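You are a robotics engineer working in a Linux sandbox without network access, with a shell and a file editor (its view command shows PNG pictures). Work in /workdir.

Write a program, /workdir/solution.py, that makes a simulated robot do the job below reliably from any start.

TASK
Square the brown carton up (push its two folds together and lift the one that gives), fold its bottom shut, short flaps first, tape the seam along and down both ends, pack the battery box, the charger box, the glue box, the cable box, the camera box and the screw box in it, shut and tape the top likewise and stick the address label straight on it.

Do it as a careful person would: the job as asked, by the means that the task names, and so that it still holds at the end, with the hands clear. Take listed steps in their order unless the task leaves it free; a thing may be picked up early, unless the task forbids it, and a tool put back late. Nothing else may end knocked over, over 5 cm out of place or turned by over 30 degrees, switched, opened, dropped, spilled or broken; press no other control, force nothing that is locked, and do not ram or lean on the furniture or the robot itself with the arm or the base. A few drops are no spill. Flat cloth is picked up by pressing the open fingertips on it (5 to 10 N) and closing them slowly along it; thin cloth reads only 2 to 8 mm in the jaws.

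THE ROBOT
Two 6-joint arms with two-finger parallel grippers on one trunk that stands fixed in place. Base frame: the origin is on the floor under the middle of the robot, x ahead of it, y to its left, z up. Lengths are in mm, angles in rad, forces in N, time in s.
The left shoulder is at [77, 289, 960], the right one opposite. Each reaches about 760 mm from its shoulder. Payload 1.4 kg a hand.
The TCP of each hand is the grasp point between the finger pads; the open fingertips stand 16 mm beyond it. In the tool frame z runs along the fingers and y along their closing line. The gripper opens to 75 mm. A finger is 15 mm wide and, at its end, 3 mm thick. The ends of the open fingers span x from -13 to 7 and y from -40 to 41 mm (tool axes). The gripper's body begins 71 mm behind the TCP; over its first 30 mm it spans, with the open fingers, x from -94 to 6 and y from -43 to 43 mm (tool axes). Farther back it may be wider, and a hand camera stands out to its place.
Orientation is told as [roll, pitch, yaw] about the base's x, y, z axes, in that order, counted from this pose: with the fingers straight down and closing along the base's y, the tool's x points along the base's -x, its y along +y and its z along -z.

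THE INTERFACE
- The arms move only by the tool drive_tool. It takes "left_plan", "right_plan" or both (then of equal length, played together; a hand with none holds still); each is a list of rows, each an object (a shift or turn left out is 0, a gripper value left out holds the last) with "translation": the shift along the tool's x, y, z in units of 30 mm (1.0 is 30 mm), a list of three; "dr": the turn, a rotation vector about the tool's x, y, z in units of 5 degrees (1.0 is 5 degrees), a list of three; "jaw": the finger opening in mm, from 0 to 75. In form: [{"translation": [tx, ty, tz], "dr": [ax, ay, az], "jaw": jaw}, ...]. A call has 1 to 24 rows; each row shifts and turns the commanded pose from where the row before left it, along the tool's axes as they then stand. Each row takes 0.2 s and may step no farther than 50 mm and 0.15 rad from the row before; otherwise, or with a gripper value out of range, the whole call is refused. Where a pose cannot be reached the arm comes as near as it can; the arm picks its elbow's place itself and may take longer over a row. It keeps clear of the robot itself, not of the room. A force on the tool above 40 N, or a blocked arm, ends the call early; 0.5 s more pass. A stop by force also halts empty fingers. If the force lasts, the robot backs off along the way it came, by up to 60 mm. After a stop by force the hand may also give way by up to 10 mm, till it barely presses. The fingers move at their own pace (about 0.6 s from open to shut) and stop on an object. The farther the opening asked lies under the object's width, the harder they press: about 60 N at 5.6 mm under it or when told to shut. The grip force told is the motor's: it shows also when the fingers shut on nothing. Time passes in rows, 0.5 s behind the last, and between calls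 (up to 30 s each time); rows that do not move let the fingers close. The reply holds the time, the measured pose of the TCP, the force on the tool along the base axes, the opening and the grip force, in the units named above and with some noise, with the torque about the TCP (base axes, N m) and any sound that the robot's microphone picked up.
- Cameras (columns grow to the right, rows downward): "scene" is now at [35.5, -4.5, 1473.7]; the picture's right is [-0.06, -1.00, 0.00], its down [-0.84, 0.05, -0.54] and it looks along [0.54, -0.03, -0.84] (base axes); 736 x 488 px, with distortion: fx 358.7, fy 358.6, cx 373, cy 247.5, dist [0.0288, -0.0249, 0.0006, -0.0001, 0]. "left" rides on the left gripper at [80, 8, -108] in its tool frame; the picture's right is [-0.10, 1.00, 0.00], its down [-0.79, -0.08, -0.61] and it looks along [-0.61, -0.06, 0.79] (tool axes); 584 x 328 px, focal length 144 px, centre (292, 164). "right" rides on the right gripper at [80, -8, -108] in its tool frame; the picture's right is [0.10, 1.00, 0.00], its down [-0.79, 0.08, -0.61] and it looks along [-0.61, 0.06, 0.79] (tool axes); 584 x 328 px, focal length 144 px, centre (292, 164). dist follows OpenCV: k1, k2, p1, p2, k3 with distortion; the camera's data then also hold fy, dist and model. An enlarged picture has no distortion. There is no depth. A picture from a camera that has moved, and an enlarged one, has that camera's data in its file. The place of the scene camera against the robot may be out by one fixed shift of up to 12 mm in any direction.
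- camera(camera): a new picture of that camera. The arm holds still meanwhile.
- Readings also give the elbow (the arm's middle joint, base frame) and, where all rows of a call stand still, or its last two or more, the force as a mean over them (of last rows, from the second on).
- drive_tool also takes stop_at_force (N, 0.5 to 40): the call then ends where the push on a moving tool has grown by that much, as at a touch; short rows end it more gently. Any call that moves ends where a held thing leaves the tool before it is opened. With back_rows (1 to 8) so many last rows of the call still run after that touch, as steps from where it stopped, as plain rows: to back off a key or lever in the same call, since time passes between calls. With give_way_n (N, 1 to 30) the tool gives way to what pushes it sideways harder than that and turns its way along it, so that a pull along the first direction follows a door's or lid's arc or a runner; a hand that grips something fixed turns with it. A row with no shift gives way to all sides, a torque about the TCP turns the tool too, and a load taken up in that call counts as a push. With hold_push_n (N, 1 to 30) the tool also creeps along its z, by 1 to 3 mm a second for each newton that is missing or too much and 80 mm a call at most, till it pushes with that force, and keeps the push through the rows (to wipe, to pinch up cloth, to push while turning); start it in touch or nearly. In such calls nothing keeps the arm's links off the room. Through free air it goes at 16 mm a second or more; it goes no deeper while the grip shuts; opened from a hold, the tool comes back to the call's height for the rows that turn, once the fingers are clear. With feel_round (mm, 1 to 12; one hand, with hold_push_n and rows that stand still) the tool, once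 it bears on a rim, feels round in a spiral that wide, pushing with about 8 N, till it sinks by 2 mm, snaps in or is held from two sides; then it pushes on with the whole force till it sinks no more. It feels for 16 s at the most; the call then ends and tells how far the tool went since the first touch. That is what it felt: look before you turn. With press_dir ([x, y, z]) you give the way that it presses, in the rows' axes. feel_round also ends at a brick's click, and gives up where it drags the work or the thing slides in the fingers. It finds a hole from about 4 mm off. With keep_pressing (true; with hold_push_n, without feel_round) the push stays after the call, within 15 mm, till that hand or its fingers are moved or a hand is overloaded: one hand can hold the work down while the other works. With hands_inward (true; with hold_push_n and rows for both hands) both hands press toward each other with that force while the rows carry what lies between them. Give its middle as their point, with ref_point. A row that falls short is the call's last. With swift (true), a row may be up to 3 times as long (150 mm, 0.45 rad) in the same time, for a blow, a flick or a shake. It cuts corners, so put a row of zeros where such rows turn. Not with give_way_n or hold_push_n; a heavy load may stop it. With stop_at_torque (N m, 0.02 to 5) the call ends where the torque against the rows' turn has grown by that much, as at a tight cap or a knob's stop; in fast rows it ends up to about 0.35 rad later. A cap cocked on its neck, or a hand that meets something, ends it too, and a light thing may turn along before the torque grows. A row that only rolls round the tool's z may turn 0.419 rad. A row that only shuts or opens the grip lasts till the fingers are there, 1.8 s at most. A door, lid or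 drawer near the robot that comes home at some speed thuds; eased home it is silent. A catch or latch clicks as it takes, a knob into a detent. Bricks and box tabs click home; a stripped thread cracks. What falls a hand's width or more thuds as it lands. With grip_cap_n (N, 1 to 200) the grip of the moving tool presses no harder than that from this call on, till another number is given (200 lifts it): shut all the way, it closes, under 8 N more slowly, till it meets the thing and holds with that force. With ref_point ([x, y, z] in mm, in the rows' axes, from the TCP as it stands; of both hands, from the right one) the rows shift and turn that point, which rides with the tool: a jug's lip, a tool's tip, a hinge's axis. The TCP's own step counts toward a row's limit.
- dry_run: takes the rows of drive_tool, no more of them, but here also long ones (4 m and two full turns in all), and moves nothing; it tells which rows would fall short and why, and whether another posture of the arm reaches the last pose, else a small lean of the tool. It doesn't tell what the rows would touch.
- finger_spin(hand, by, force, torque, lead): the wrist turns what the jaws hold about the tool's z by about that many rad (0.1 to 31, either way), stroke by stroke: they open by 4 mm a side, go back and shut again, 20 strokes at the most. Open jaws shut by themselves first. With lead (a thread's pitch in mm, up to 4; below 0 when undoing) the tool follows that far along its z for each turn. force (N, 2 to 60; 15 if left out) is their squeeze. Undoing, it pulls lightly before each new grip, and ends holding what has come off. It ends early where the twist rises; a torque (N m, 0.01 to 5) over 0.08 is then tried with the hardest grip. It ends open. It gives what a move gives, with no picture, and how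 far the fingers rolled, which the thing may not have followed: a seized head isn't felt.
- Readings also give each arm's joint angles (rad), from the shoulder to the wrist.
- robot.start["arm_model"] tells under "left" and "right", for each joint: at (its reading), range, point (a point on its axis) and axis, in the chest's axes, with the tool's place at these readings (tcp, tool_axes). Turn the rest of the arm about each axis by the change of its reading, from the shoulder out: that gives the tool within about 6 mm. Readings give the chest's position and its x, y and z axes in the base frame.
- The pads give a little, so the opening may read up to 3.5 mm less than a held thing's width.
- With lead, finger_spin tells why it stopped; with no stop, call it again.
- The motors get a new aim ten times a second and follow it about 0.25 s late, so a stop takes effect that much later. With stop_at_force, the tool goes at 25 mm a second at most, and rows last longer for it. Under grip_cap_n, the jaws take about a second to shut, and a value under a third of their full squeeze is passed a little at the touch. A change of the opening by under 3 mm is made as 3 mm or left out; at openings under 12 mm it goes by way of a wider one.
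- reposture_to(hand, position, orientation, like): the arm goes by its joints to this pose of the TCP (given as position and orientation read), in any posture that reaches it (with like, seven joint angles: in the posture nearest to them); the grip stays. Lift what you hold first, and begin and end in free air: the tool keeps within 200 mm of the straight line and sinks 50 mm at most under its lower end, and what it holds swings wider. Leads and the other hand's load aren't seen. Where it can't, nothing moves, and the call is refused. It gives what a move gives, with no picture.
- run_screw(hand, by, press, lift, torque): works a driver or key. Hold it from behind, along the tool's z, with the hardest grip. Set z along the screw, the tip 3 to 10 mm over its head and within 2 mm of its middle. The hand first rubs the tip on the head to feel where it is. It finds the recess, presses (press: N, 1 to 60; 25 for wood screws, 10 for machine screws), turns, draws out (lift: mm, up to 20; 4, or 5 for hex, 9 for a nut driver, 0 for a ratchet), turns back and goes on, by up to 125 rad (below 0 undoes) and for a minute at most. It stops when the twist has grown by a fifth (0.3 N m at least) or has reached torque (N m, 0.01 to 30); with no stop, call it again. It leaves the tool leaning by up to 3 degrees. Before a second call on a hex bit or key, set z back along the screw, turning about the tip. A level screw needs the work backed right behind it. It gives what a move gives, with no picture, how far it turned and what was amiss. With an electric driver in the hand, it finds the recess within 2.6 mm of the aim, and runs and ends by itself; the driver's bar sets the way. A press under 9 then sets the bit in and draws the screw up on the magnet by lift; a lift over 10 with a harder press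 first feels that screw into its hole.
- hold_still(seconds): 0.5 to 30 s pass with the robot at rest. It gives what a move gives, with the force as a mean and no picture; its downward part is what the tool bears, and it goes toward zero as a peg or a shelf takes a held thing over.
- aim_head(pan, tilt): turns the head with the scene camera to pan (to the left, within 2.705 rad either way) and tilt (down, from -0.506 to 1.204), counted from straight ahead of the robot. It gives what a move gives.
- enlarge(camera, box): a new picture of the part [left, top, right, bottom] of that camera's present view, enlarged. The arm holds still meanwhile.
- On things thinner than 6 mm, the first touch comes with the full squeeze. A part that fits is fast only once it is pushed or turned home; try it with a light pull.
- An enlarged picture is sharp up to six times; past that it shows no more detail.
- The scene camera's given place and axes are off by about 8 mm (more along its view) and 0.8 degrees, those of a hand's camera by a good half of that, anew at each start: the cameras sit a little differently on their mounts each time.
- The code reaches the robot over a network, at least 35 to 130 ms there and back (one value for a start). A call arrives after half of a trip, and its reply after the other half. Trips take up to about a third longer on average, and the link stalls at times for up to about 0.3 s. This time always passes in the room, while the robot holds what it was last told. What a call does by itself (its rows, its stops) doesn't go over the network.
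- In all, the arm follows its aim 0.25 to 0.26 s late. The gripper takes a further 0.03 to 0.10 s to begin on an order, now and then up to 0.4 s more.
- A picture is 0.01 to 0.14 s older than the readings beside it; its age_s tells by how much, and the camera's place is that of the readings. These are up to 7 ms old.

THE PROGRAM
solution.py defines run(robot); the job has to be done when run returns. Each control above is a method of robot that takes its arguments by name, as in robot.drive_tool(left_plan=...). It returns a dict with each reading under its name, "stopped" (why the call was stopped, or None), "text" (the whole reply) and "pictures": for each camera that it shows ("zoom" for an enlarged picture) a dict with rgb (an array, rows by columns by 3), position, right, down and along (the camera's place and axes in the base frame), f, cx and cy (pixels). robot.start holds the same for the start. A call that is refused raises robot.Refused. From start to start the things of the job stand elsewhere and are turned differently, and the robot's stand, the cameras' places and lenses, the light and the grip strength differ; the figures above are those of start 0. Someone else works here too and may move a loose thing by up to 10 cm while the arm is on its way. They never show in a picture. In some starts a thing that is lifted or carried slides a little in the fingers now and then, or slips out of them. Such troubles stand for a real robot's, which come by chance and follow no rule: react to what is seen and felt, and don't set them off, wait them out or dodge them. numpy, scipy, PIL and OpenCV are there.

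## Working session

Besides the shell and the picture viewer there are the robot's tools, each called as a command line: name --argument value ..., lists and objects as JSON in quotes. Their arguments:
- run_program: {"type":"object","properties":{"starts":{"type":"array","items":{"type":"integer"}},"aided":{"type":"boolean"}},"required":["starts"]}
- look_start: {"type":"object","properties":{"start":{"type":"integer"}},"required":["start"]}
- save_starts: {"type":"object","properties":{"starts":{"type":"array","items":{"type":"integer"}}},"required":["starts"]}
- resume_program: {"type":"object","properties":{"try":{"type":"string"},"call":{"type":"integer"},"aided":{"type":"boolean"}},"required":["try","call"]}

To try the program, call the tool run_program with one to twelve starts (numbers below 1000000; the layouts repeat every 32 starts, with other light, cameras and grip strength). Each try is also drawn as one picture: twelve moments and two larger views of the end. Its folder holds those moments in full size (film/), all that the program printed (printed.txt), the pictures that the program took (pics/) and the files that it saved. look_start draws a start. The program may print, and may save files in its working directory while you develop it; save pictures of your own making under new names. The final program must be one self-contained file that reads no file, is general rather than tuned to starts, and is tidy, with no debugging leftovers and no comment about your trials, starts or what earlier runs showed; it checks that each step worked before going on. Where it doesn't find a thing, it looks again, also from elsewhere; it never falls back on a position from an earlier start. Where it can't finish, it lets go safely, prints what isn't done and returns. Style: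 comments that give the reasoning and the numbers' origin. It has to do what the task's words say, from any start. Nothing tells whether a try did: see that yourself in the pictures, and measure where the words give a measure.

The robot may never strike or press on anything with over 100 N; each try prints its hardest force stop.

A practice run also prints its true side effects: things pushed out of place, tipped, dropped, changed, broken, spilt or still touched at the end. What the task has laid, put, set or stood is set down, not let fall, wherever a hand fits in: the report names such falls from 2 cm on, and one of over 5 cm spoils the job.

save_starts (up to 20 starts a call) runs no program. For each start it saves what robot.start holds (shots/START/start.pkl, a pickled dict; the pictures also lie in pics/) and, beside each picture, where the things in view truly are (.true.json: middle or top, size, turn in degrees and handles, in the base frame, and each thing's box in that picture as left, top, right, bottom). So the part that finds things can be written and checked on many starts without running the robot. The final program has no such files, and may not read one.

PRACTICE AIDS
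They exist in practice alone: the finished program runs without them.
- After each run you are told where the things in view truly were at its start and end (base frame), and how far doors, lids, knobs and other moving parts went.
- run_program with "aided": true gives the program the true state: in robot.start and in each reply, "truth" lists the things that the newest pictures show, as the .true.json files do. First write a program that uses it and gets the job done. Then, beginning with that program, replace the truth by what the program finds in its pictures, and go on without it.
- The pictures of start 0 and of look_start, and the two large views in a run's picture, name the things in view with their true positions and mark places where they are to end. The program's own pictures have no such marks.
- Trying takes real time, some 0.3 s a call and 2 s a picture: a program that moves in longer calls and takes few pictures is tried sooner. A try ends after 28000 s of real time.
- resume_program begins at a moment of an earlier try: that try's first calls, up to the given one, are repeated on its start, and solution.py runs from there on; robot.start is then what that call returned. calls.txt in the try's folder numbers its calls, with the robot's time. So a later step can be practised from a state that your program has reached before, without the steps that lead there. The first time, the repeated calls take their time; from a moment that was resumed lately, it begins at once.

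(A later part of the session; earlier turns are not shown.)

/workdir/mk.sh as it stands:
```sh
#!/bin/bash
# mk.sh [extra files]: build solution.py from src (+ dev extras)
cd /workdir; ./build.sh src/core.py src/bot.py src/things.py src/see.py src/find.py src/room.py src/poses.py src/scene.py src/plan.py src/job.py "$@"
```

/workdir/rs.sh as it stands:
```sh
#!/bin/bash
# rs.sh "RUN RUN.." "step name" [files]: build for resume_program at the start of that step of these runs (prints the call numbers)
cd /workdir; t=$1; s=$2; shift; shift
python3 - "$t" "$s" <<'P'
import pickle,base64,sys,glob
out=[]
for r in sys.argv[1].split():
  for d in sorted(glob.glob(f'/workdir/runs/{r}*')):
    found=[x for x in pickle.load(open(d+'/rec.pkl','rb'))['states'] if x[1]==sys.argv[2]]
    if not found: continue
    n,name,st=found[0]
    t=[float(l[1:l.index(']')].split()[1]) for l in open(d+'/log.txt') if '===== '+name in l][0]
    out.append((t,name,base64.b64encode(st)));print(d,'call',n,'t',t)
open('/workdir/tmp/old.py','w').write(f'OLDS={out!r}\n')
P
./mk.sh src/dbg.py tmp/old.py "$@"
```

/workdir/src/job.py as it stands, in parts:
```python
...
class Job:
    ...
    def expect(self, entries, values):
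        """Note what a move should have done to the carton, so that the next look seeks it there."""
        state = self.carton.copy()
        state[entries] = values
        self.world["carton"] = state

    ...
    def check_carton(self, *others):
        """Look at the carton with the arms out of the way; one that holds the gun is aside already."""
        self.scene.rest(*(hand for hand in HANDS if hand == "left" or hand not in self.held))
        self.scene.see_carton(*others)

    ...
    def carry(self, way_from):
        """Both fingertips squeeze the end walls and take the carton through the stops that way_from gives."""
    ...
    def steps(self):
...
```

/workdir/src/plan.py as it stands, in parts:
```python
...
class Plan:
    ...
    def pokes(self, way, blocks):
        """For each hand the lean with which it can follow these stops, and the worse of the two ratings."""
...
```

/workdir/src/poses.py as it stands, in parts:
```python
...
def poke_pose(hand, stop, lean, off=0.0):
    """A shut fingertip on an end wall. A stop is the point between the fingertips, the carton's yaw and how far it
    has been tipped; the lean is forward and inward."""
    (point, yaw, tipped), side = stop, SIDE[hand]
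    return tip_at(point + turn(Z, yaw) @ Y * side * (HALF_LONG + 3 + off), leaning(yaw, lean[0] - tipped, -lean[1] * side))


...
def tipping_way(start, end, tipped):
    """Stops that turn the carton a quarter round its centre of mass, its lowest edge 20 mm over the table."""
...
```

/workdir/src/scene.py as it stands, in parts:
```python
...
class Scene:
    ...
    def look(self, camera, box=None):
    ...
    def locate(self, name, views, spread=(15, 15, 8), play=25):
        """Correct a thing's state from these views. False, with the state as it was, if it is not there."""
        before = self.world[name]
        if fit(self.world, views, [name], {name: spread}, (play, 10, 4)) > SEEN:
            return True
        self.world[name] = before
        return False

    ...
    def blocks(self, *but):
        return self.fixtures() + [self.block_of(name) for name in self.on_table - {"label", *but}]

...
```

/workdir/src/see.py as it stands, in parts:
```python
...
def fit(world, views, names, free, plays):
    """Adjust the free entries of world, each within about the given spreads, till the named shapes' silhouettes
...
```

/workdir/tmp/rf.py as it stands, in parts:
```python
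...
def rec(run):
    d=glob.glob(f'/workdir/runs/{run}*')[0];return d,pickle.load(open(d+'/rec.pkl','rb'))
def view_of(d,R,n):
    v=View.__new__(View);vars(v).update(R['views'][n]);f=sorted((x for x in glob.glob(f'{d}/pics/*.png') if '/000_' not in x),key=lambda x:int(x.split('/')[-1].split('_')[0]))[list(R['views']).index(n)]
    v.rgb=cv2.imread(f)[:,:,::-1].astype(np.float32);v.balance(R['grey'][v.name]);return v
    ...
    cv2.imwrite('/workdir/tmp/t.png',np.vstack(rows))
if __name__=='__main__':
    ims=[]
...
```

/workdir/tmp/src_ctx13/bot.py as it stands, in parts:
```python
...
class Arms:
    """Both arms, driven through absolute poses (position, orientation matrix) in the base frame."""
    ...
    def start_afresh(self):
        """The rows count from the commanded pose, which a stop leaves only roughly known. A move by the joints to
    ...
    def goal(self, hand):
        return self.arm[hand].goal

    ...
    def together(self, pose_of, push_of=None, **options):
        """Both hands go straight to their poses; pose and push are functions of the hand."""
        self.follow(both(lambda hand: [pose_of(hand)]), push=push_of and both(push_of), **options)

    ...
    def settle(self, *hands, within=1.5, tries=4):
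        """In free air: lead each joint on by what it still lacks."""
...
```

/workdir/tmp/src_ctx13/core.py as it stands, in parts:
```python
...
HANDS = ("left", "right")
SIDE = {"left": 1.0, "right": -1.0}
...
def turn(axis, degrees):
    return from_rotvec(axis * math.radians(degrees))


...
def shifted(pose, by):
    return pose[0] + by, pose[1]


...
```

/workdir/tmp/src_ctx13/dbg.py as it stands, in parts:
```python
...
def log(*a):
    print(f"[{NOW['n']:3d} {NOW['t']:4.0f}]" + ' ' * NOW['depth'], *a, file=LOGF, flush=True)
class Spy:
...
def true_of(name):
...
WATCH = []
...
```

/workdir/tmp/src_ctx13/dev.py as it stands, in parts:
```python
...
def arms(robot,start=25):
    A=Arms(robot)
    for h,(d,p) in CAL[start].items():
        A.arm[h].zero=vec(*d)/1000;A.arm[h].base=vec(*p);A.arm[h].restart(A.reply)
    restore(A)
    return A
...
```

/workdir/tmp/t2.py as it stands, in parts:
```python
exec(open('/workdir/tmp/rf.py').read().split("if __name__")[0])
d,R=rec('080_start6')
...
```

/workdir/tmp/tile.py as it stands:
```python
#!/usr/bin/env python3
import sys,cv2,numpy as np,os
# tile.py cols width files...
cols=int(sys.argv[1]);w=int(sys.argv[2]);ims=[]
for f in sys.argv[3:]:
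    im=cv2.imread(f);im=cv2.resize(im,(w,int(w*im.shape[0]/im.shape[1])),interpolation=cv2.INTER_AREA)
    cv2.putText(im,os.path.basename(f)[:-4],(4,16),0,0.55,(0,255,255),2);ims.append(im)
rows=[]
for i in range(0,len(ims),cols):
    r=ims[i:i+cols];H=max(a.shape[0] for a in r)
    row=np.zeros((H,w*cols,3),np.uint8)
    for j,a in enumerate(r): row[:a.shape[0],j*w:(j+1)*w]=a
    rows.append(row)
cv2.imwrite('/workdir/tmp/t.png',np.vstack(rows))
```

View /workdir/runs/085_start14/film.png

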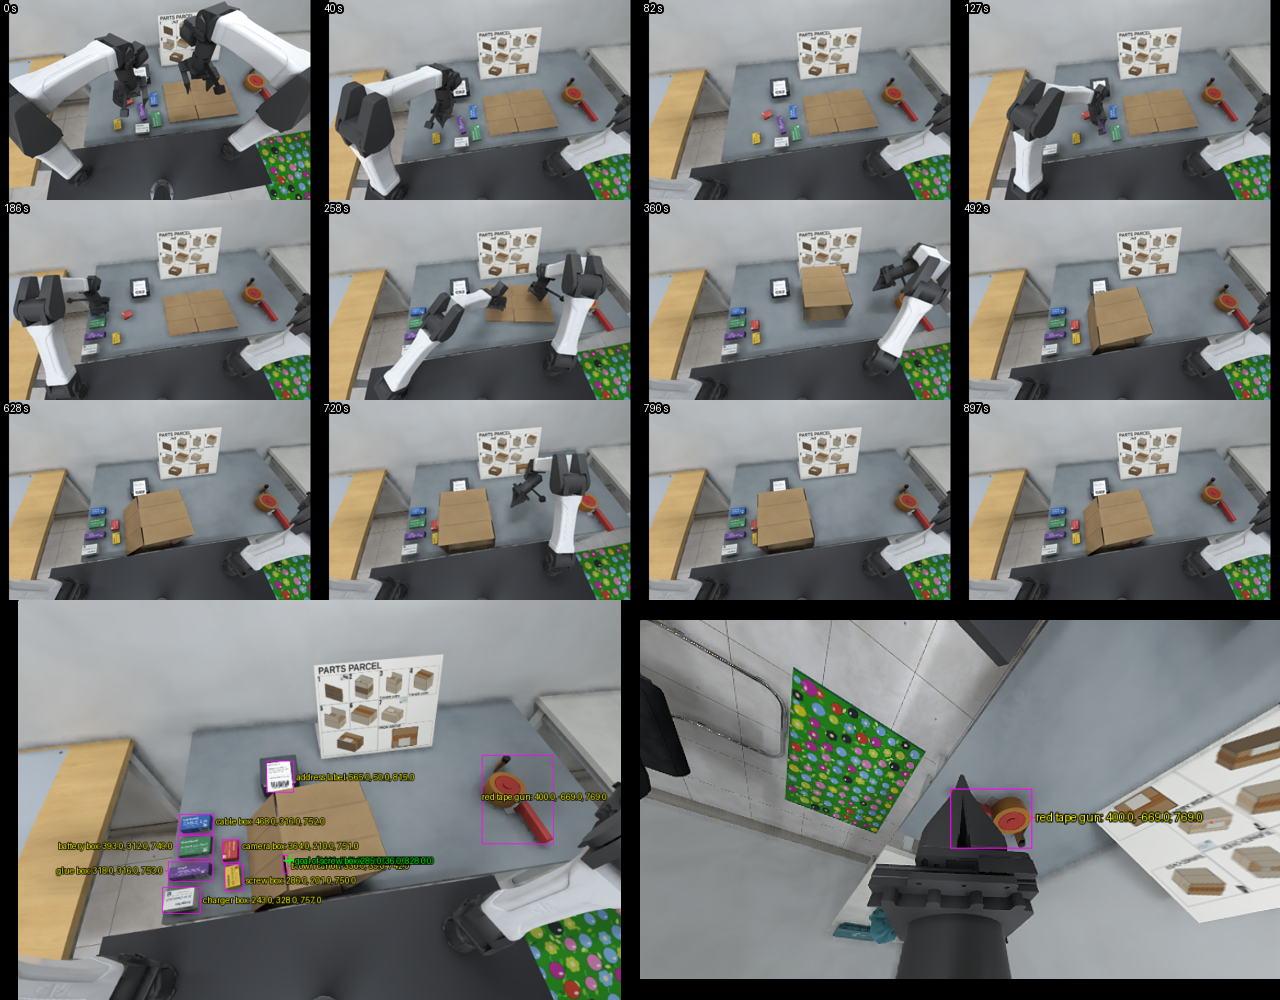

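```bash
cd /workdir && cat > tmp/t1.py <<'EOF'
import re,glob,numpy as np
for f in sorted(glob.glob('/workdir/runs/07[5-9]*/log.txt')+glob.glob('/workdir/runs/08[05]*/log.txt')):
    s=open(f).read()
    if '===== turn its bottom' not in s: continue
    s=s.split('===== turn its bottom')[1].split('=====')[0]
    for k,c in enumerate(s.split('> carry')[1:4]):
        rows=[]
        for l in c.split('\n'):
            m=re.findall(r'[lr]:\[([^\]]*)\] lag\[([^\]]*)\] P\[([^\]]*)\]',l)
            if len(m)==2 and np.abs(np.fromstring(m[0][2],sep=' ')).max()>5:
                a,b=[[np.fromstring(x,sep=' ') for x in h] for h in m]
                rows.append((np.linalg.norm(a[0]-b[0]),a[0][2]-b[0][2],np.abs(a[2]).max()))
        w=re.findall(r'FIT carton [0-9.]+ \[[0-9, ]+\] \[ *\S+ +\S+ +\S+ +(\S+)',c)
        tw=re.findall(r'[lr]w=(\d+)',c)
        if rows: print(f.split('/')[-2],k,'F%d'%rows[0][2],'d',[int(r[0]) for r in rows],'dz',[int(r[1]) for r in rows],w[:2],tw[:1],tw[-1:])
EOF
python3 -W ignore tmp/t1.py | sed 's/, / /g' | cut -c1-170
```

```text
080_start1 0 F8 d [244 244 246 247 246 247 247] dz [1 1 -6 -6 -6 -5 -1] ['92.8' '88.'] ['93'] ['93']
080_start1 1 F10 d [246 246 246 246 246 246 247 247 247] dz [3 -1 -6 -9 -6 -6 -3 -5 4] ['88.5' '88.6'] ['88'] ['88']
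080_start3 0 F8 d [245 244 244 246 246 246 248] dz [3 -3 -6 -5 -7 -6 4] ['89.7' '86.'] ['91'] ['91']
080_start3 1 F10 d [246 247 246 245 246 246 246 246 247] dz [4 -1 -13 -8 -1 3 9 12 13] ['85.3' '85.9'] ['86'] ['86']
080_start4 0 F8 d [242 242 242 243 243 243 243] dz [0 -5 -9 -10 -11 -10 -2] ['92.4' '88.7'] ['92'] ['92']
080_start4 1 F10 d [244 242 242 242 244 243 243 243 244] dz [0 -5 -8 -7 -3 0 2 4 9] ['86.1' '85.4'] ['86'] ['86']
080_start5 0 F8 d [243 242 243 243 243 243 244] dz [2 -4 -8 -10 -8 -8 -3] ['92.8' '84.3'] ['93'] ['93']
080_start5 1 F10 d [242 241 242 243 244 245 244 245 245] dz [1 2 1 -4 -8 -5 -2 0 5] ['81.8' '81.4'] ['84'] ['84']
080_start6 0 F8 d [239 239 240 239 241 241 242] dz [-1 -7 -5 -4 -4 -5 0] ['90.3' '86.8'] ['93'] ['93']
080_start6 1 F10 d [239 240 240 241 241 240 240 240 240] dz [0 2 3 -1 -3 -5 -7 -7 0] ['83.5' '83.8'] ['87'] ['87']
080_start7 0 F8 d [241 242 242 243 243 243 244] dz [-1 -3 -7 -8 -7 -9 -2] ['93.7' '90.5'] ['93'] ['93']
080_start7 1 F10 d [243 244 243 243 242 243 244 243 243] dz [0 -1 1 -2 1 -1 1 0 -3] ['85.6' '89.8'] ['88'] ['88']
085_start11 0 F8 d [242 240 242 243 243 243 243] dz [1 -4 -8 -7 -8 -6 1] ['92.5' '85.3'] ['93'] ['93']
085_start11 1 F10 d [242 243 242 242 242 242 243 243 243] dz [2 -3 -9 -8 -10 -8 -7 -4 2] ['84.4' '86.2'] ['85'] ['85']
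085_start12 0 F8 d [244 245 245 247 246 246 246] dz [3 0 -5 -6 -5 -5 1] ['92.' '84.7'] ['93'] ['93']
085_start12 1 F10 d [245 245 247 245 245 246 246 246 246] dz [2 4 6 1 1 -1 -3 -4 -2] ['83.4' '84.4'] ['85'] ['85']
085_start14 0 F8 d [242 241 241 243 246 243 246] dz [1 -6 -8 -4 14 -2 -6] ['92.7' '92.2'] ['93'] ['93']
085_start14 1 F8 d [243 243 244 244 244 244 244] dz [1 -3 -6 -7 -7 -7 0] ['92.3' '88.7'] ['93'] ['86']
085_start14 2 F10 d [243 242 202 197 195 194 196 192 189] dz [3 -6 14 14 8 5 1 6 6] ['86.1' '82.6'] ['86'] ['86']
085_start8 0 F8 d [243 242 243 244 245 244 244] dz [3 -3 -7 -7 -7 -4 -1] ['93.6' '87.5'] ['93'] ['93']
085_start8 1 F10 d [243 243 244 243 243 244 245 244 244] dz [0 -4 -7 -8 -8 -5 -2 -2 0] ['85.1' '89.2'] ['85'] ['85']
085_start9 0 F8 d [239 238 238 239 240 240 240] dz [4 -3 -4 -4 -4 -4 4] ['95.6' '90.2'] ['93'] ['93']
085_start9 1 F10 d [239 239 239 239 239 239 239 240 239] dz [5 3 -1 -4 -3 -2 0 0 2] ['87.6' '88.9'] ['88'] ['88']
```

```bash
cd /workdir && cat > tmp/x_g.py <<'EOF'
_follow=Arms.follow
def run(robot):
    job=Job(Spy(robot)); job.steps(); job.arms.start_afresh()
    job.expect(slice(4), (338.3,-55.5,1.2,88.7)); job.check_carton()
    way=tipping_way(job.carton,job.plan.tipping,0); print(job.plan.pokes(way,job.scene.blocks('carton')))
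    _play=Arms.play
    def play(self,paths,jaw=None,push=None,**o):
        if len(paths)==2 and len(paths['left'])==6:
            for k in range(0,6,2): _play(self,{h:p[k:k+2] for h,p in paths.items()},jaw,push,**o)
        else: _play(self,paths,jaw,push,**o)
    Arms.play=play
    WATCH[:]=[watch_carton]
    try: job.carry(lambda start: tipping_way(start, job.plan.tipping, 0))
    except Failed as e: print(e)
    job.scene.look('scene'); print(true_of('carton'))
EOF
./rs.sh "085_start14" "turn its bottom up" tmp/x_g.py
```

```text
/workdir/runs/085_start14 call 195 t 363.0
```

resume_program --try "runs/085_start14" --call 235 --aided true

```text
start 14: the program ran to its end; ended at 470 s after 35 calls; force stops 0; side effects: none; picture: runs/088_start14/film.png
truly, at the start (base frame, mm): battery box middle [285.0, -15.0, 749.0], turned 2.0 degrees; brown carton inside top [345.0, -205.0, 828.0], turned -90.0 degrees; charger box middle [240.0, 65.0, 757.0], turned -93.0 degrees; glue box middle [343.0, 63.0, 753.0], turned 13.0 degrees; cable box middle [415.0, -15.0, 752.0], turned -2.0 degrees; camera box middle [421.0, 141.0, 751.0], turned 111.0 degrees; screw box middle [286.0, 201.0, 750.0], turned 6.0 degrees; address label middle [565.0, 50.0, 815.0], turned -90.0 degrees; brown carton left bottom flap middle [300.0, -170.0, 749.0], turned to 0.0 degrees (shut 90.0, open 0.0); brown carton front bottom flap middle [296.0, -205.0, 742.0], turned to 0.0 degrees (shut 90.0, open 0.0); brown carton left wall middle [390.0, -170.0, 749.0], turned to 2.0 degrees (shut 90.0, open 0.0); brown carton back bottom flap middle [296.0, -375.0, 752.0], turned to 0.0 degrees (shut 90.0, open 0.0); brown carton left top flap middle [480.0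, -170.0, 749.0], turned to 0.0 degrees (shut 90.0, open 0.0); brown carton front top flap middle [484.0, -205.0, 742.0], turned to 0.0 degrees (shut 90.0, open 0.0); brown carton back wall middle [390.0, -375.0, 752.0], turned to 178.0 degrees (shut 90.0, open 0.0); label feeder middle [591.0, 50.0, 777.0], turned -90.0 degrees
truly, at the end (base frame, mm): brown carton middle [321.0, 50.0, 742.0], turned -84.0 degrees; battery box middle [393.0, 312.0, 749.0], turned -90.0 degrees; brown carton inside top [276.0, 45.0, 828.0], turned -84.0 degrees; charger box middle [243.0, 328.0, 757.0], turned 91.0 degrees; glue box middle [318.0, 316.0, 753.0], turned -89.0 degrees; cable box middle [468.0, 316.0, 752.0], turned -90.0 degrees; camera box middle [364.0, 210.0, 751.0], turned -180.0 degrees; screw box middle [286.0, 201.0, 750.0], turned 6.0 degrees; address label middle [565.0, 50.0, 815.0], turned -90.0 degrees; brown carton left wall middle [313.0, 123.0, 815.0], turned to 55.6 degrees (shut 90.0, open 0.0); brown carton left top flap middle [403.0, 131.0, 815.0], turned to 0.4 degrees (shut 90.0, open 0.0); brown carton right wall middle [338.0, -119.0, 813.0], turned to 55.6 degrees (shut 90.0, open 0.0); brown carton left bottom flap middle [224.0, 113.0, 814.0], turned to 1.3 degrees (shut 90.0, open 0.0); brown carton right top flap middle [427.0, -110.0, 813.0], turned to -0.0 degrees (shut 90.0, open 0.0); brown carton right bottom flap middle [248.0, -128.0, 813.0], turned to -0.0 degrees (shut 90.0, open 0.0); brown carton front top flap middle [414.0, 59.0, 742.0], turned to 0.8 degrees (shut 90.0, open 0.0)
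truly, parts that move: brown carton left bottom flap turns from 90 (shut) to 0 (open) degrees: 0 at the start, -1.6 to 1.4 on the way, 1.3 at the end; brown carton front bottom flap turns from 90 (shut) to 0 (open) degrees: 0 at the start, -0.1 to 0.5 on the way, 0.2 at the end; brown carton left wall turns from 90 (shut) to 0 (open) degrees: 2 at the start, 2 to 135 on the way, 55.6 at the end; brown carton back bottom flap turns from 90 (shut) to 0 (open) degrees: 0 at the start, -0.6 to 0 on the way, -0.4 at the end; brown carton left top flap turns from 90 (shut) to 0 (open) degrees: 0 at the start, 0 to 10.1 on the way, 0.4 at the end; brown carton front top flap turns from 90 (shut) to 0 (open) degrees: 0 at the start, 0 to 0.8 on the way, 0.8 at the end; brown carton back wall turns from 90 (shut) to 0 (open) degrees: 178 at the start, 45 to 178 on the way, 111.5 at the end; brown carton back top flap turns from 90 (shut) to 0 (open) degrees: 0 at the start, -0.7 to 4.9 on the way, 1.6 at the end
({'left': (58, 50), 'right': (64, 50)}, 0.6781709233800681)
inside [276.0, 45.0, 828.0] -84.0 rb=-0 rw=56 lw=56 lb=1 lt=0 rt=-0 ft=1
```

```bash
cd /workdir && grep 'inside' runs/088*/log.txt | grep -v FIT | sed -E 's/ w0//g; s/  +/ /g; s/\[ /[/g; s/(lb|rb|lt|rt|fb|bb|ft|bt)=[-0-9]+ //g; s/\.0//g' | cut -c1-170 | head -18
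```

```text
[6 437] m20 l:[335 117 827] lag[0 -1 1] P[0 0 0] | inside [306, -45, 828] -88 lw=86 
[7 441] m18 r:[339 -208 829] lag[2 -1 0] P[0 0 0] | inside [306, -45, 828] -88 rw=86 lw=86 
[10 442] m1 l:[335 99 829] lag[-1 -2 0] P[0 0 0] r:[343 -182 830] lag[0 -1 -1] P[0 0 0] | inside [306, -45, 828] -88 rw=86 lw=86 
[11 444] m3 l:[335 82 830] lag[0 0 -1] P[0 0 0] r:[342 -168 828] lag[0 0 1] P[0 0 0] | inside [306, -45, 828] -88 rw=89 lw=89 
[12 445] m4 l:[335 78 831] lag[0 2 -2] P[0 -10 0] r:[340 -164 828] lag[2 -1 1] P[0 10 0] | inside [306, -45, 828] -88 rw=89 lw=89 
[13 446] m2 l:[332 79 847] lag[3 1 2] P[0 -10 1] r:[339 -164 848] lag[4 -2 1] P[0 10 1] | inside [306, -45, 828] -88 rw=87 lw=87 
[14 447] m2 l:[326 77 855] lag[9 3 5] P[0 -10 1] r:[346 -165 863] lag[-4 -2 -4] P[0 10 1] | inside [306, -45, 828] -88 rw=83 lw=83 
[15 448] m2 l:[329 60 891] lag[6 20 -21] P[0 -10 1] r:[328 -151 873] lag[14 -16 -3] P[0 10 1] | inside [281, 25, 854] -85 rw=51 lw=51 
[16 449] m2 l:[328 57 900] lag[7 21 -19] P[0 -10 1] r:[326 -148 887] lag[16 -19 -7] P[0 10 1] | inside [279, 31, 859] -86 rw=48 lw=48 
[17 450] m2 l:[330 53 917] lag[6 26 -29] P[0 -10 1] r:[325 -148 897] lag[17 -20 -8] P[0 10 1] | inside [279, 26, 857] -86 rw=56 lw=56 
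[18 451] m2 l:[329 52 923] lag[7 26 -27] P[0 -10 1] r:[327 -147 907] lag[15 -20 -11] P[0 10 1] | inside [279, 26, 857] -86 rw=79 lw=79 
[19 452] m2 l:[330 54 928] lag[7 23 -24] P[0 -10 1] r:[327 -146 918] lag[14 -22 -13] P[0 10 1] | inside [279, 26, 857] -86 rw=79 lw=79 
[20 454] m2 l:[329 53 933] lag[8 24 -24] P[0 -10 1] r:[328 -145 924] lag[13 -24 -15] P[0 10 1] | inside [279, 26, 857] -86 rw=79 lw=79 
[21 455] m2 l:[331 54 937] lag[6 23 -23] P[0 -10 1] r:[328 -145 929] lag[13 -24 -15] P[0 10 1] | inside [279, 26, 857] -86 rw=79 lw=79 
[22 456] m2 l:[331 54 941] lag[7 23 -22] P[0 -10 1] r:[330 -146 936] lag[11 -24 -17] P[0 10 1] | inside [279, 26, 857] -86 rw=79 lw=79 
[23 457] m2 l:[332 54 942] lag[6 22 -22] P[0 -10 1] r:[332 -144 939] lag[9 -26 -19] P[0 10 1] | inside [279, 26, 857] -86 rw=79 lw=79 
[24 458] m2 l:[333 53 942] lag[5 23 -21] P[0 -10 1] r:[331 -145 939] lag[10 -25 -18] P[0 10 1] | inside [279, 26, 857] -86 rw=79 lw=79 
[25 459] m2 l:[335 53 943] lag[4 23 -21] P[0 -10 1] r:[333 -145 942] lag[8 -26 -20] P[0 10 1] | inside [279, 26, 857] -86 rw=79 lw=79 
```

```bash
cd /workdir && cat > tmp/t1.py <<'EOF'
exec(open('/workdir/tmp/rf.py').read().split("if __name__")[0])
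import copy
for run in ['080_start%d'%k for k in (1,3,4,5,6,7)]+['085_start%d'%k for k in (8,9,11,12,14)]:
  d,R=rec(run); st=[s[0] for s in R['states']]; names=[s[1] for s in R['states']]; k=names.index('turn its bottom up'); hi=st[k+1] if k+1<len(st) else 245
  out=[]
  for f in R['fits']:
    n,w,vs,nm,free,plays,share,after=f
    if nm==['carton'] and len(vs)==2 and st[k]<n<min(hi,st[k]+50):
        V=[view_of(d,R,j) for j in vs]; s=''
        for v in V:
            w2=copy.deepcopy(w); sh=fit(w2,[v],['carton'],{v.name:(0,0,0,0,0,0,15,15,15)},(15,8,4))
            s+=f' {v.name[0]}{(w2[v.name]-w[v.name])[6:].round(0)}{sh:.2f}'
        out.append(s)
  print(run,'|'.join(out))
EOF
OMP_NUM_THREADS=1 python3 -W ignore tmp/t1.py | sed 's/\. / /g; s/\.\]/]/g; s/  */ /g'
```

```text
080_start1 l[ 4 6 -3]0.88 r[-3 9 6]0.90| l[ 2 1 -1]0.57 r[1 1 0]0.73
080_start3 l[ 1 -2 1]0.87 r[-0 1 1]0.96| l[-0 -3 -0]0.94 r[12 3 3]0.55
080_start4 l[1 1 1]0.93 r[-1 2 2]0.99| l[-0 -3 3]0.79 r[ 5 -3 -5]0.97
080_start5 l[ 4 -0 0]0.71 r[-0 2 0]0.99| l[-0 -2 3]0.85 r[-11 -5 -9]0.51
080_start6 l[-3 0 3]0.81 r[-1 -1 3]0.93| l[-2 -1 3]0.89 r[-0 -3 1]0.73
080_start7 l[ 1 -0 -1]0.84 r[-5 -1 3]0.79| l[-1 -2 4]0.77 r[-1 -5 -1]0.80
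085_start8 l[ 4 8 -5]0.75 r[-0 -1 1]0.45| l[ 2 -2 3]0.79 r[ 4 -3 -1]0.77
085_start9 l[ 3 7 -3]0.82 r[-10 6 9]0.87| l[-1 -4 5]0.58 r[ 1 -5 0]0.66
085_start11 l[-2 6 -2]0.83 r[-2 8 7]0.90| l[ 1 -1 2]0.76 r[-2 -3 -1]0.64
085_start12 l[ 1 5 -3]0.90 r[-1 7 8]0.85| l[-0 -1 2]0.61 r[ 1 -1 2]0.74
085_start14 l[0 0 2]0.73 r[ 2 -1 0]0.88| l[-2 -1 0]0.77 r[ 4 -1 0]0.94| l[ 0 -6 4]0.79 r[ 7 -7 -5]0.85
```

```bash
cd /workdir && cat > tmp/x_g.py <<'EOF'
def run(robot):
    job=Job(Spy(robot)); job.steps(); arms=job.arms; arms.start_afresh()
    job.expect(slice(4), (338.3,-55.5,1.2,88.7)); job.check_carton()
    for F,D in ((6,6),(8,6),(10,6),(6,12),(10,12),(5,0),(6,0),(8,0)):
        way=tipping_way(job.carton,job.plan.tipping,0); leans,_=job.plan.pokes(way,job.scene.blocks('carton'))
        def go(stop,off=0.,sq=0.,up=0,**o):
            arms.together(lambda h: shifted(poke_pose(h,stop,leans[h],off),-SIDE[h]*D/2*Z), lambda h: turn(Z,stop[1])@Y*-SIDE[h]*sq+up*Z,**o)
        if arms.goal('left')[0][1]>400:
            for h in HANDS: job.scene.go(h, poke_pose(h,way[0],leans[h],40),jaw=0)
        else: go(way[0],40)
        job.scene.locate("carton", [job.scene.look(h) for h in HANDS], (8, 8, 3, 3), play=15); job.scene.look('scene')
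        way=tipping_way(job.carton,job.plan.tipping,0)
        go(way[0],17); arms.settle(*HANDS,within=2,tries=2); go(way[0],2,step=5); go(way[0],sq=F,rows=4)
        out=[f"{TRUTH['left wall']['now']:.0f}"]; done=[]
        for a,b in zip(way,way[1:5]):
            for t in (0.5,1):
                s=tuple(x+(y-x)*t for x,y in zip(a,b)); go(s,sq=F,up=0.75,step=10,swing=3); done.append(s)
                w=[TRUTH[k] for k in ('left wall','right wall') if k in TRUTH]; w=max(w,key=lambda t:t['n']); out.append(f"{w['now']:.0f}")
                if abs(w['now']-90)>13: break
            else: continue
            break
        lt,lb=TRUTH.get('left top flap'),TRUTH.get('left bottom flap')
        if lt and lb and lt['n']==lb['n']: d=np.subtract(lt['centre'],lb['centre']); out.append(f"pitch {math.degrees(math.atan2(-d[2],d[0])):.0f}/{done[-1][2]:.0f}")
        for s in done[::-1]: go(s,sq=F,up=0.75,step=10,swing=3)
        go(way[0],sq=F); go(way[0],rows=4); go(way[0],40,step=8)
        print(F,D,*out)
EOF
./rs.sh "085_start14" "turn its bottom up" tmp/x_g.py
```

```text
/workdir/runs/085_start14 call 195 t 363.0
```

resume_program --try "runs/085_start14" --call 235 --aided true

```text
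start 14: the program ran to its end; ended at 551 s after 124 calls; force stops 0; side effects: order carton left is still touched; picture: runs/089_start14/film.png
truly, at the start (base frame, mm): battery box middle [285.0, -15.0, 749.0], turned 2.0 degrees; brown carton inside top [345.0, -205.0, 828.0], turned -90.0 degrees; charger box middle [240.0, 65.0, 757.0], turned -93.0 degrees; glue box middle [343.0, 63.0, 753.0], turned 13.0 degrees; cable box middle [415.0, -15.0, 752.0], turned -2.0 degrees; camera box middle [421.0, 141.0, 751.0], turned 111.0 degrees; screw box middle [286.0, 201.0, 750.0], turned 6.0 degrees; address label middle [565.0, 50.0, 815.0], turned -90.0 degrees; brown carton left bottom flap middle [300.0, -170.0, 749.0], turned to 0.0 degrees (shut 90.0, open 0.0); brown carton front bottom flap middle [296.0, -205.0, 742.0], turned to 0.0 degrees (shut 90.0, open 0.0); brown carton left wall middle [390.0, -170.0, 749.0], turned to 2.0 degrees (shut 90.0, open 0.0); brown carton back bottom flap middle [296.0, -375.0, 752.0], turned to 0.0 degrees (shut 90.0, open 0.0); brown carton left top flap middle [480.0, -170.0, 749.0], turned to 0.0 degrees (shut 90.0, open 0.0); brown carton front top flap middle [484.0, -205.0, 742.0], turned to 0.0 degrees (shut 90.0, open 0.0); brown carton back wall middle [390.0, -375.0, 752.0], turned to 178.0 degrees (shut 90.0, open 0.0); label feeder middle [591.0, 50.0, 777.0], turned -90.0 degrees
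truly, at the end (base frame, mm): brown carton middle [329.0, 133.0, 742.0], turned -88.0 degrees; battery box middle [395.0, 342.0, 749.0], turned -94.0 degrees; brown carton inside top [284.0, 132.0, 828.0], turned -88.0 degrees; charger box middle [243.0, 328.0, 757.0], turned 91.0 degrees; glue box middle [312.0, 347.0, 753.0], turned -83.0 degrees; cable box middle [468.0, 316.0, 752.0], turned -90.0 degrees; camera box middle [359.0, 276.0, 751.0], turned -178.0 degrees; screw box middle [281.0, 272.0, 750.0], turned 2.0 degrees; address label middle [565.0, 50.0, 815.0], turned -90.0 degrees; brown carton left wall middle [328.0, 181.0, 788.0], turned to 30.0 degrees (shut 90.0, open 0.0); brown carton left bottom flap middle [238.0, 178.0, 787.0], turned to 0.7 degrees (shut 90.0, open 0.0); brown carton left top flap middle [418.0, 183.0, 788.0], turned to 0.3 degrees (shut 90.0, open 0.0); brown carton front bottom flap middle [235.0, 131.0, 742.0], turned to 0.4 degrees (shut 90.0, open 0.0); brown carton front top flap middle [423.0, 136.0, 742.0], turned to 0.9 degrees (shut 90.0, open 0.0); brown carton back wall middle [333.0, -14.0, 831.0], turned to 150.0 degrees (shut 90.0, open 0.0); brown carton right wall middle [334.0, -61.0, 785.0], turned to 30.0 degrees (shut 90.0, open 0.0)
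truly, parts that move: brown carton left bottom flap turns from 90 (shut) to 0 (open) degrees: 0 at the start, 0 to 1.4 on the way, 0.7 at the end; brown carton front bottom flap turns from 90 (shut) to 0 (open) degrees: 0 at the start, 0 to 0.5 on the way, 0.4 at the end; brown carton left wall turns from 90 (shut) to 0 (open) degrees: 2 at the start, 2 to 90.5 on the way, 30 at the end; brown carton back bottom flap turns from 90 (shut) to 0 (open) degrees: 0 at the start, -0.5 to 0 on the way, -0.3 at the end; brown carton left top flap turns from 90 (shut) to 0 (open) degrees: 0 at the start, 0 to 0.3 on the way, 0.3 at the end; brown carton front top flap turns from 90 (shut) to 0 (open) degrees: 0 at the start, 0 to 0.9 on the way, 0.9 at the end; brown carton back wall turns from 90 (shut) to 0 (open) degrees: 178 at the start, 89.5 to 178 on the way, 150 at the end; brown carton right bottom flap turns from 90 (shut) to 0 (open) degrees: -0 at the start, -0 to -0 on the way, -0 at the end
6 6 90 88 88 87 87 87 80 79 81 pitch -0/45
8 6 38 41 pitch -0/0
10 6 30 33
6 12 26 32 pitch -0/0
10 12 29 32
5 0 28 31 pitch -0/0
6 0 29 32 pitch -0/0
8 0 31 32 pitch -0/0
```

```bash
cd /workdir && sed -n '10,42p' runs/089*/log.txt | sed -E 's/ w0//g; s/  +/ /g; s/\[ /[/g; s/(lb|rb|lt|rt|fb|bb|ft|bt)=[-0-9]+ //g; s/\.0//g' | cut -c1-150
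```

```text
[14 446] m4 l:[336 81 827] lag[-1 0 -2] P[0 -6 0] r:[344 -164 830] lag[1 -1 1] P[0 6 0] 
[15 447] m1 l:[335 81 835] lag[1 1 0] P[0 -6 1] r:[347 -164 844] lag[-2 0 -2] P[0 6 1] 
[16 448] m1 l:[335 80 846] lag[0 1 0] P[0 -6 1] r:[347 -164 855] lag[-3 0 -3] P[0 6 1] 
[17 449] m3 l:[332 80 859] lag[4 1 3] P[0 -6 1] r:[345 -164 870] lag[-1 -1 -2] P[0 6 1] 
[18 450] m3 l:[333 79 876] lag[3 1 2] P[0 -6 1] r:[345 -165 886] lag[-1 -1 -2] P[0 6 1] 
[19 451] m3 l:[333 79 887] lag[3 1 3] P[0 -6 1] r:[345 -165 898] lag[-1 -1 -2] P[0 6 1] 
[20 453] m3 l:[335 76 904] lag[2 2 -2] P[0 -6 1] r:[345 -166 912] lag[-2 -1 -4] P[0 6 1] 
[21 454] m3 l:[334 65 921] lag[3 13 -12] P[0 -6 1] r:[340 -159 922] lag[3 -9 -7] P[0 6 1] 
[22 455] m3 l:[335 62 930] lag[2 15 -14] P[0 -6 1] r:[337 -156 932] lag[5 -13 -11] P[0 6 1] 
[23 456] m1 l:[335 62 930] lag[2 15 -14] P[0 -6 1] r:[337 -156 932] lag[5 -13 -11] P[0 6 1] 
[24 458] m3 l:[334 62 925] lag[3 16 -16] P[0 -6 1] r:[334 -154 928] lag[9 -14 -13] P[0 6 1] 
[25 459] m3 l:[334 63 920] lag[2 16 -18] P[0 -6 1] r:[332 -153 920] lag[11 -14 -13] P[0 6 1] 
[26 460] m3 l:[337 59 919] lag[0 20 -29] P[0 -6 1] r:[335 -150 919] lag[8 -17 -23] P[0 6 1] 
[27 461] m3 l:[337 53 918] lag[-1 27 -41] P[0 -6 1] r:[340 -147 917] lag[4 -19 -33] P[0 6 1] 
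[28 463] m3 l:[339 48 917] lag[-3 33 -55] P[0 -6 1] r:[346 -144 915] lag[-2 -21 -48] P[0 6 1] 
[29 464] m3 l:[327 63 861] lag[8 18 -16] P[0 -6 1] r:[333 -149 862] lag[12 -15 -10] P[0 6 1] 
[30 465] m1 l:[328 64 852] lag[7 17 -17] P[0 -6 1] r:[332 -150 850] lag[13 -14 -9] P[0 6 1] 
[31 466] m1 l:[325 66 837] lag[10 16 -11] P[0 -6 0] r:[331 -151 837] lag[14 -13 -5] P[0 6 0] 
[32 467] m4 l:[335 79 828] lag[0 3 -3] P[0 0 0] r:[341 -162 830] lag[3 -2 2] P[0 0 0] 
[33 469] m5 l:[333 122 825] lag[1 -1 0] P[0 0 0] r:[346 -205 831] lag[0 1 1] P[0 0 0] 
[34 470] m2 l:[333 122 826] lag[1 -1 0] P[0 0 0] r:[350 -207 834] lag[-4 2 -2] P[0 0 0] 
[36 470] FIT carton 00 [35, 36] [340. -41.3 2.2 84.5 1.6 0. 0.3 -0.6 0.7 -1. 0.5 0. 0. ] | true inside [288, 66, 828] -87 rw=35 lw=35 
[38 471] m1 l:[335 99 827] lag[0 0 -2] P[0 0 0] r:[347 -183 832] lag[-1 2 0] P[0 0 0] 
[39 472] m1 r:[342 -181 829] lag[3 0 2] P[0 0 0] 
[40 473] m1 r:[345 -181 832] lag[0 0 -1] P[0 0 0] 
[41 474] m3 l:[340 91 827] lag[-5 -8 -1] P[0 0 0] r:[356 -182 828] lag[-11 16 3] P[0 0 0] 
[42 476] m4 l:[344 82 836] lag[-8 -1 -10] P[0 -8 0] r:[354 -177 829] lag[-10 12 2] P[0 8 0] 
[43 477] m1 l:[344 79 849] lag[-8 2 -13] P[0 -8 1] r:[351 -172 839] lag[-6 8 3] P[0 8 1] 
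[44 478] m1 l:[344 79 850] lag[-9 3 -14] P[0 -8 1] r:[351 -172 839] lag[-6 8 3] P[0 8 1] 
[45 478] m1 l:[340 66 849] lag[-5 16 -23] P[0 -8 0] r:[339 -157 832] lag[6 -7 0] P[0 8 0] 
[46 480] m4 l:[342 71 842] lag[-7 11 -16] P[0 0 0] r:[343 -163 828] lag[2 -2 3] P[0 0 0] 
[47 482] m5 l:[332 121 825] lag[2 0 1] P[0 0 0] r:[346 -206 831] lag[0 2 0] P[0 0 0] 
[48 482] m1 l:[332 121 825] lag[1 0 0] P[0 0 0] r:[346 -206 831] lag[0 2 0] P[0 0 0] 
```

```bash
cd /workdir && ls runs/089_start14/pics/*.png | head -8; python3 tmp/tile.py 2 700 $(ls runs/089_start14/pics/*.png | sed -n '2,5p')
```

```text
runs/089_start14/pics/278_scene.png
runs/089_start14/pics/281_zoom.png
runs/089_start14/pics/284_left.png
runs/089_start14/pics/285_right.png
runs/089_start14/pics/286_scene.png
runs/089_start14/pics/312_left.png
runs/089_start14/pics/313_right.png
runs/089_start14/pics/314_scene.png
```

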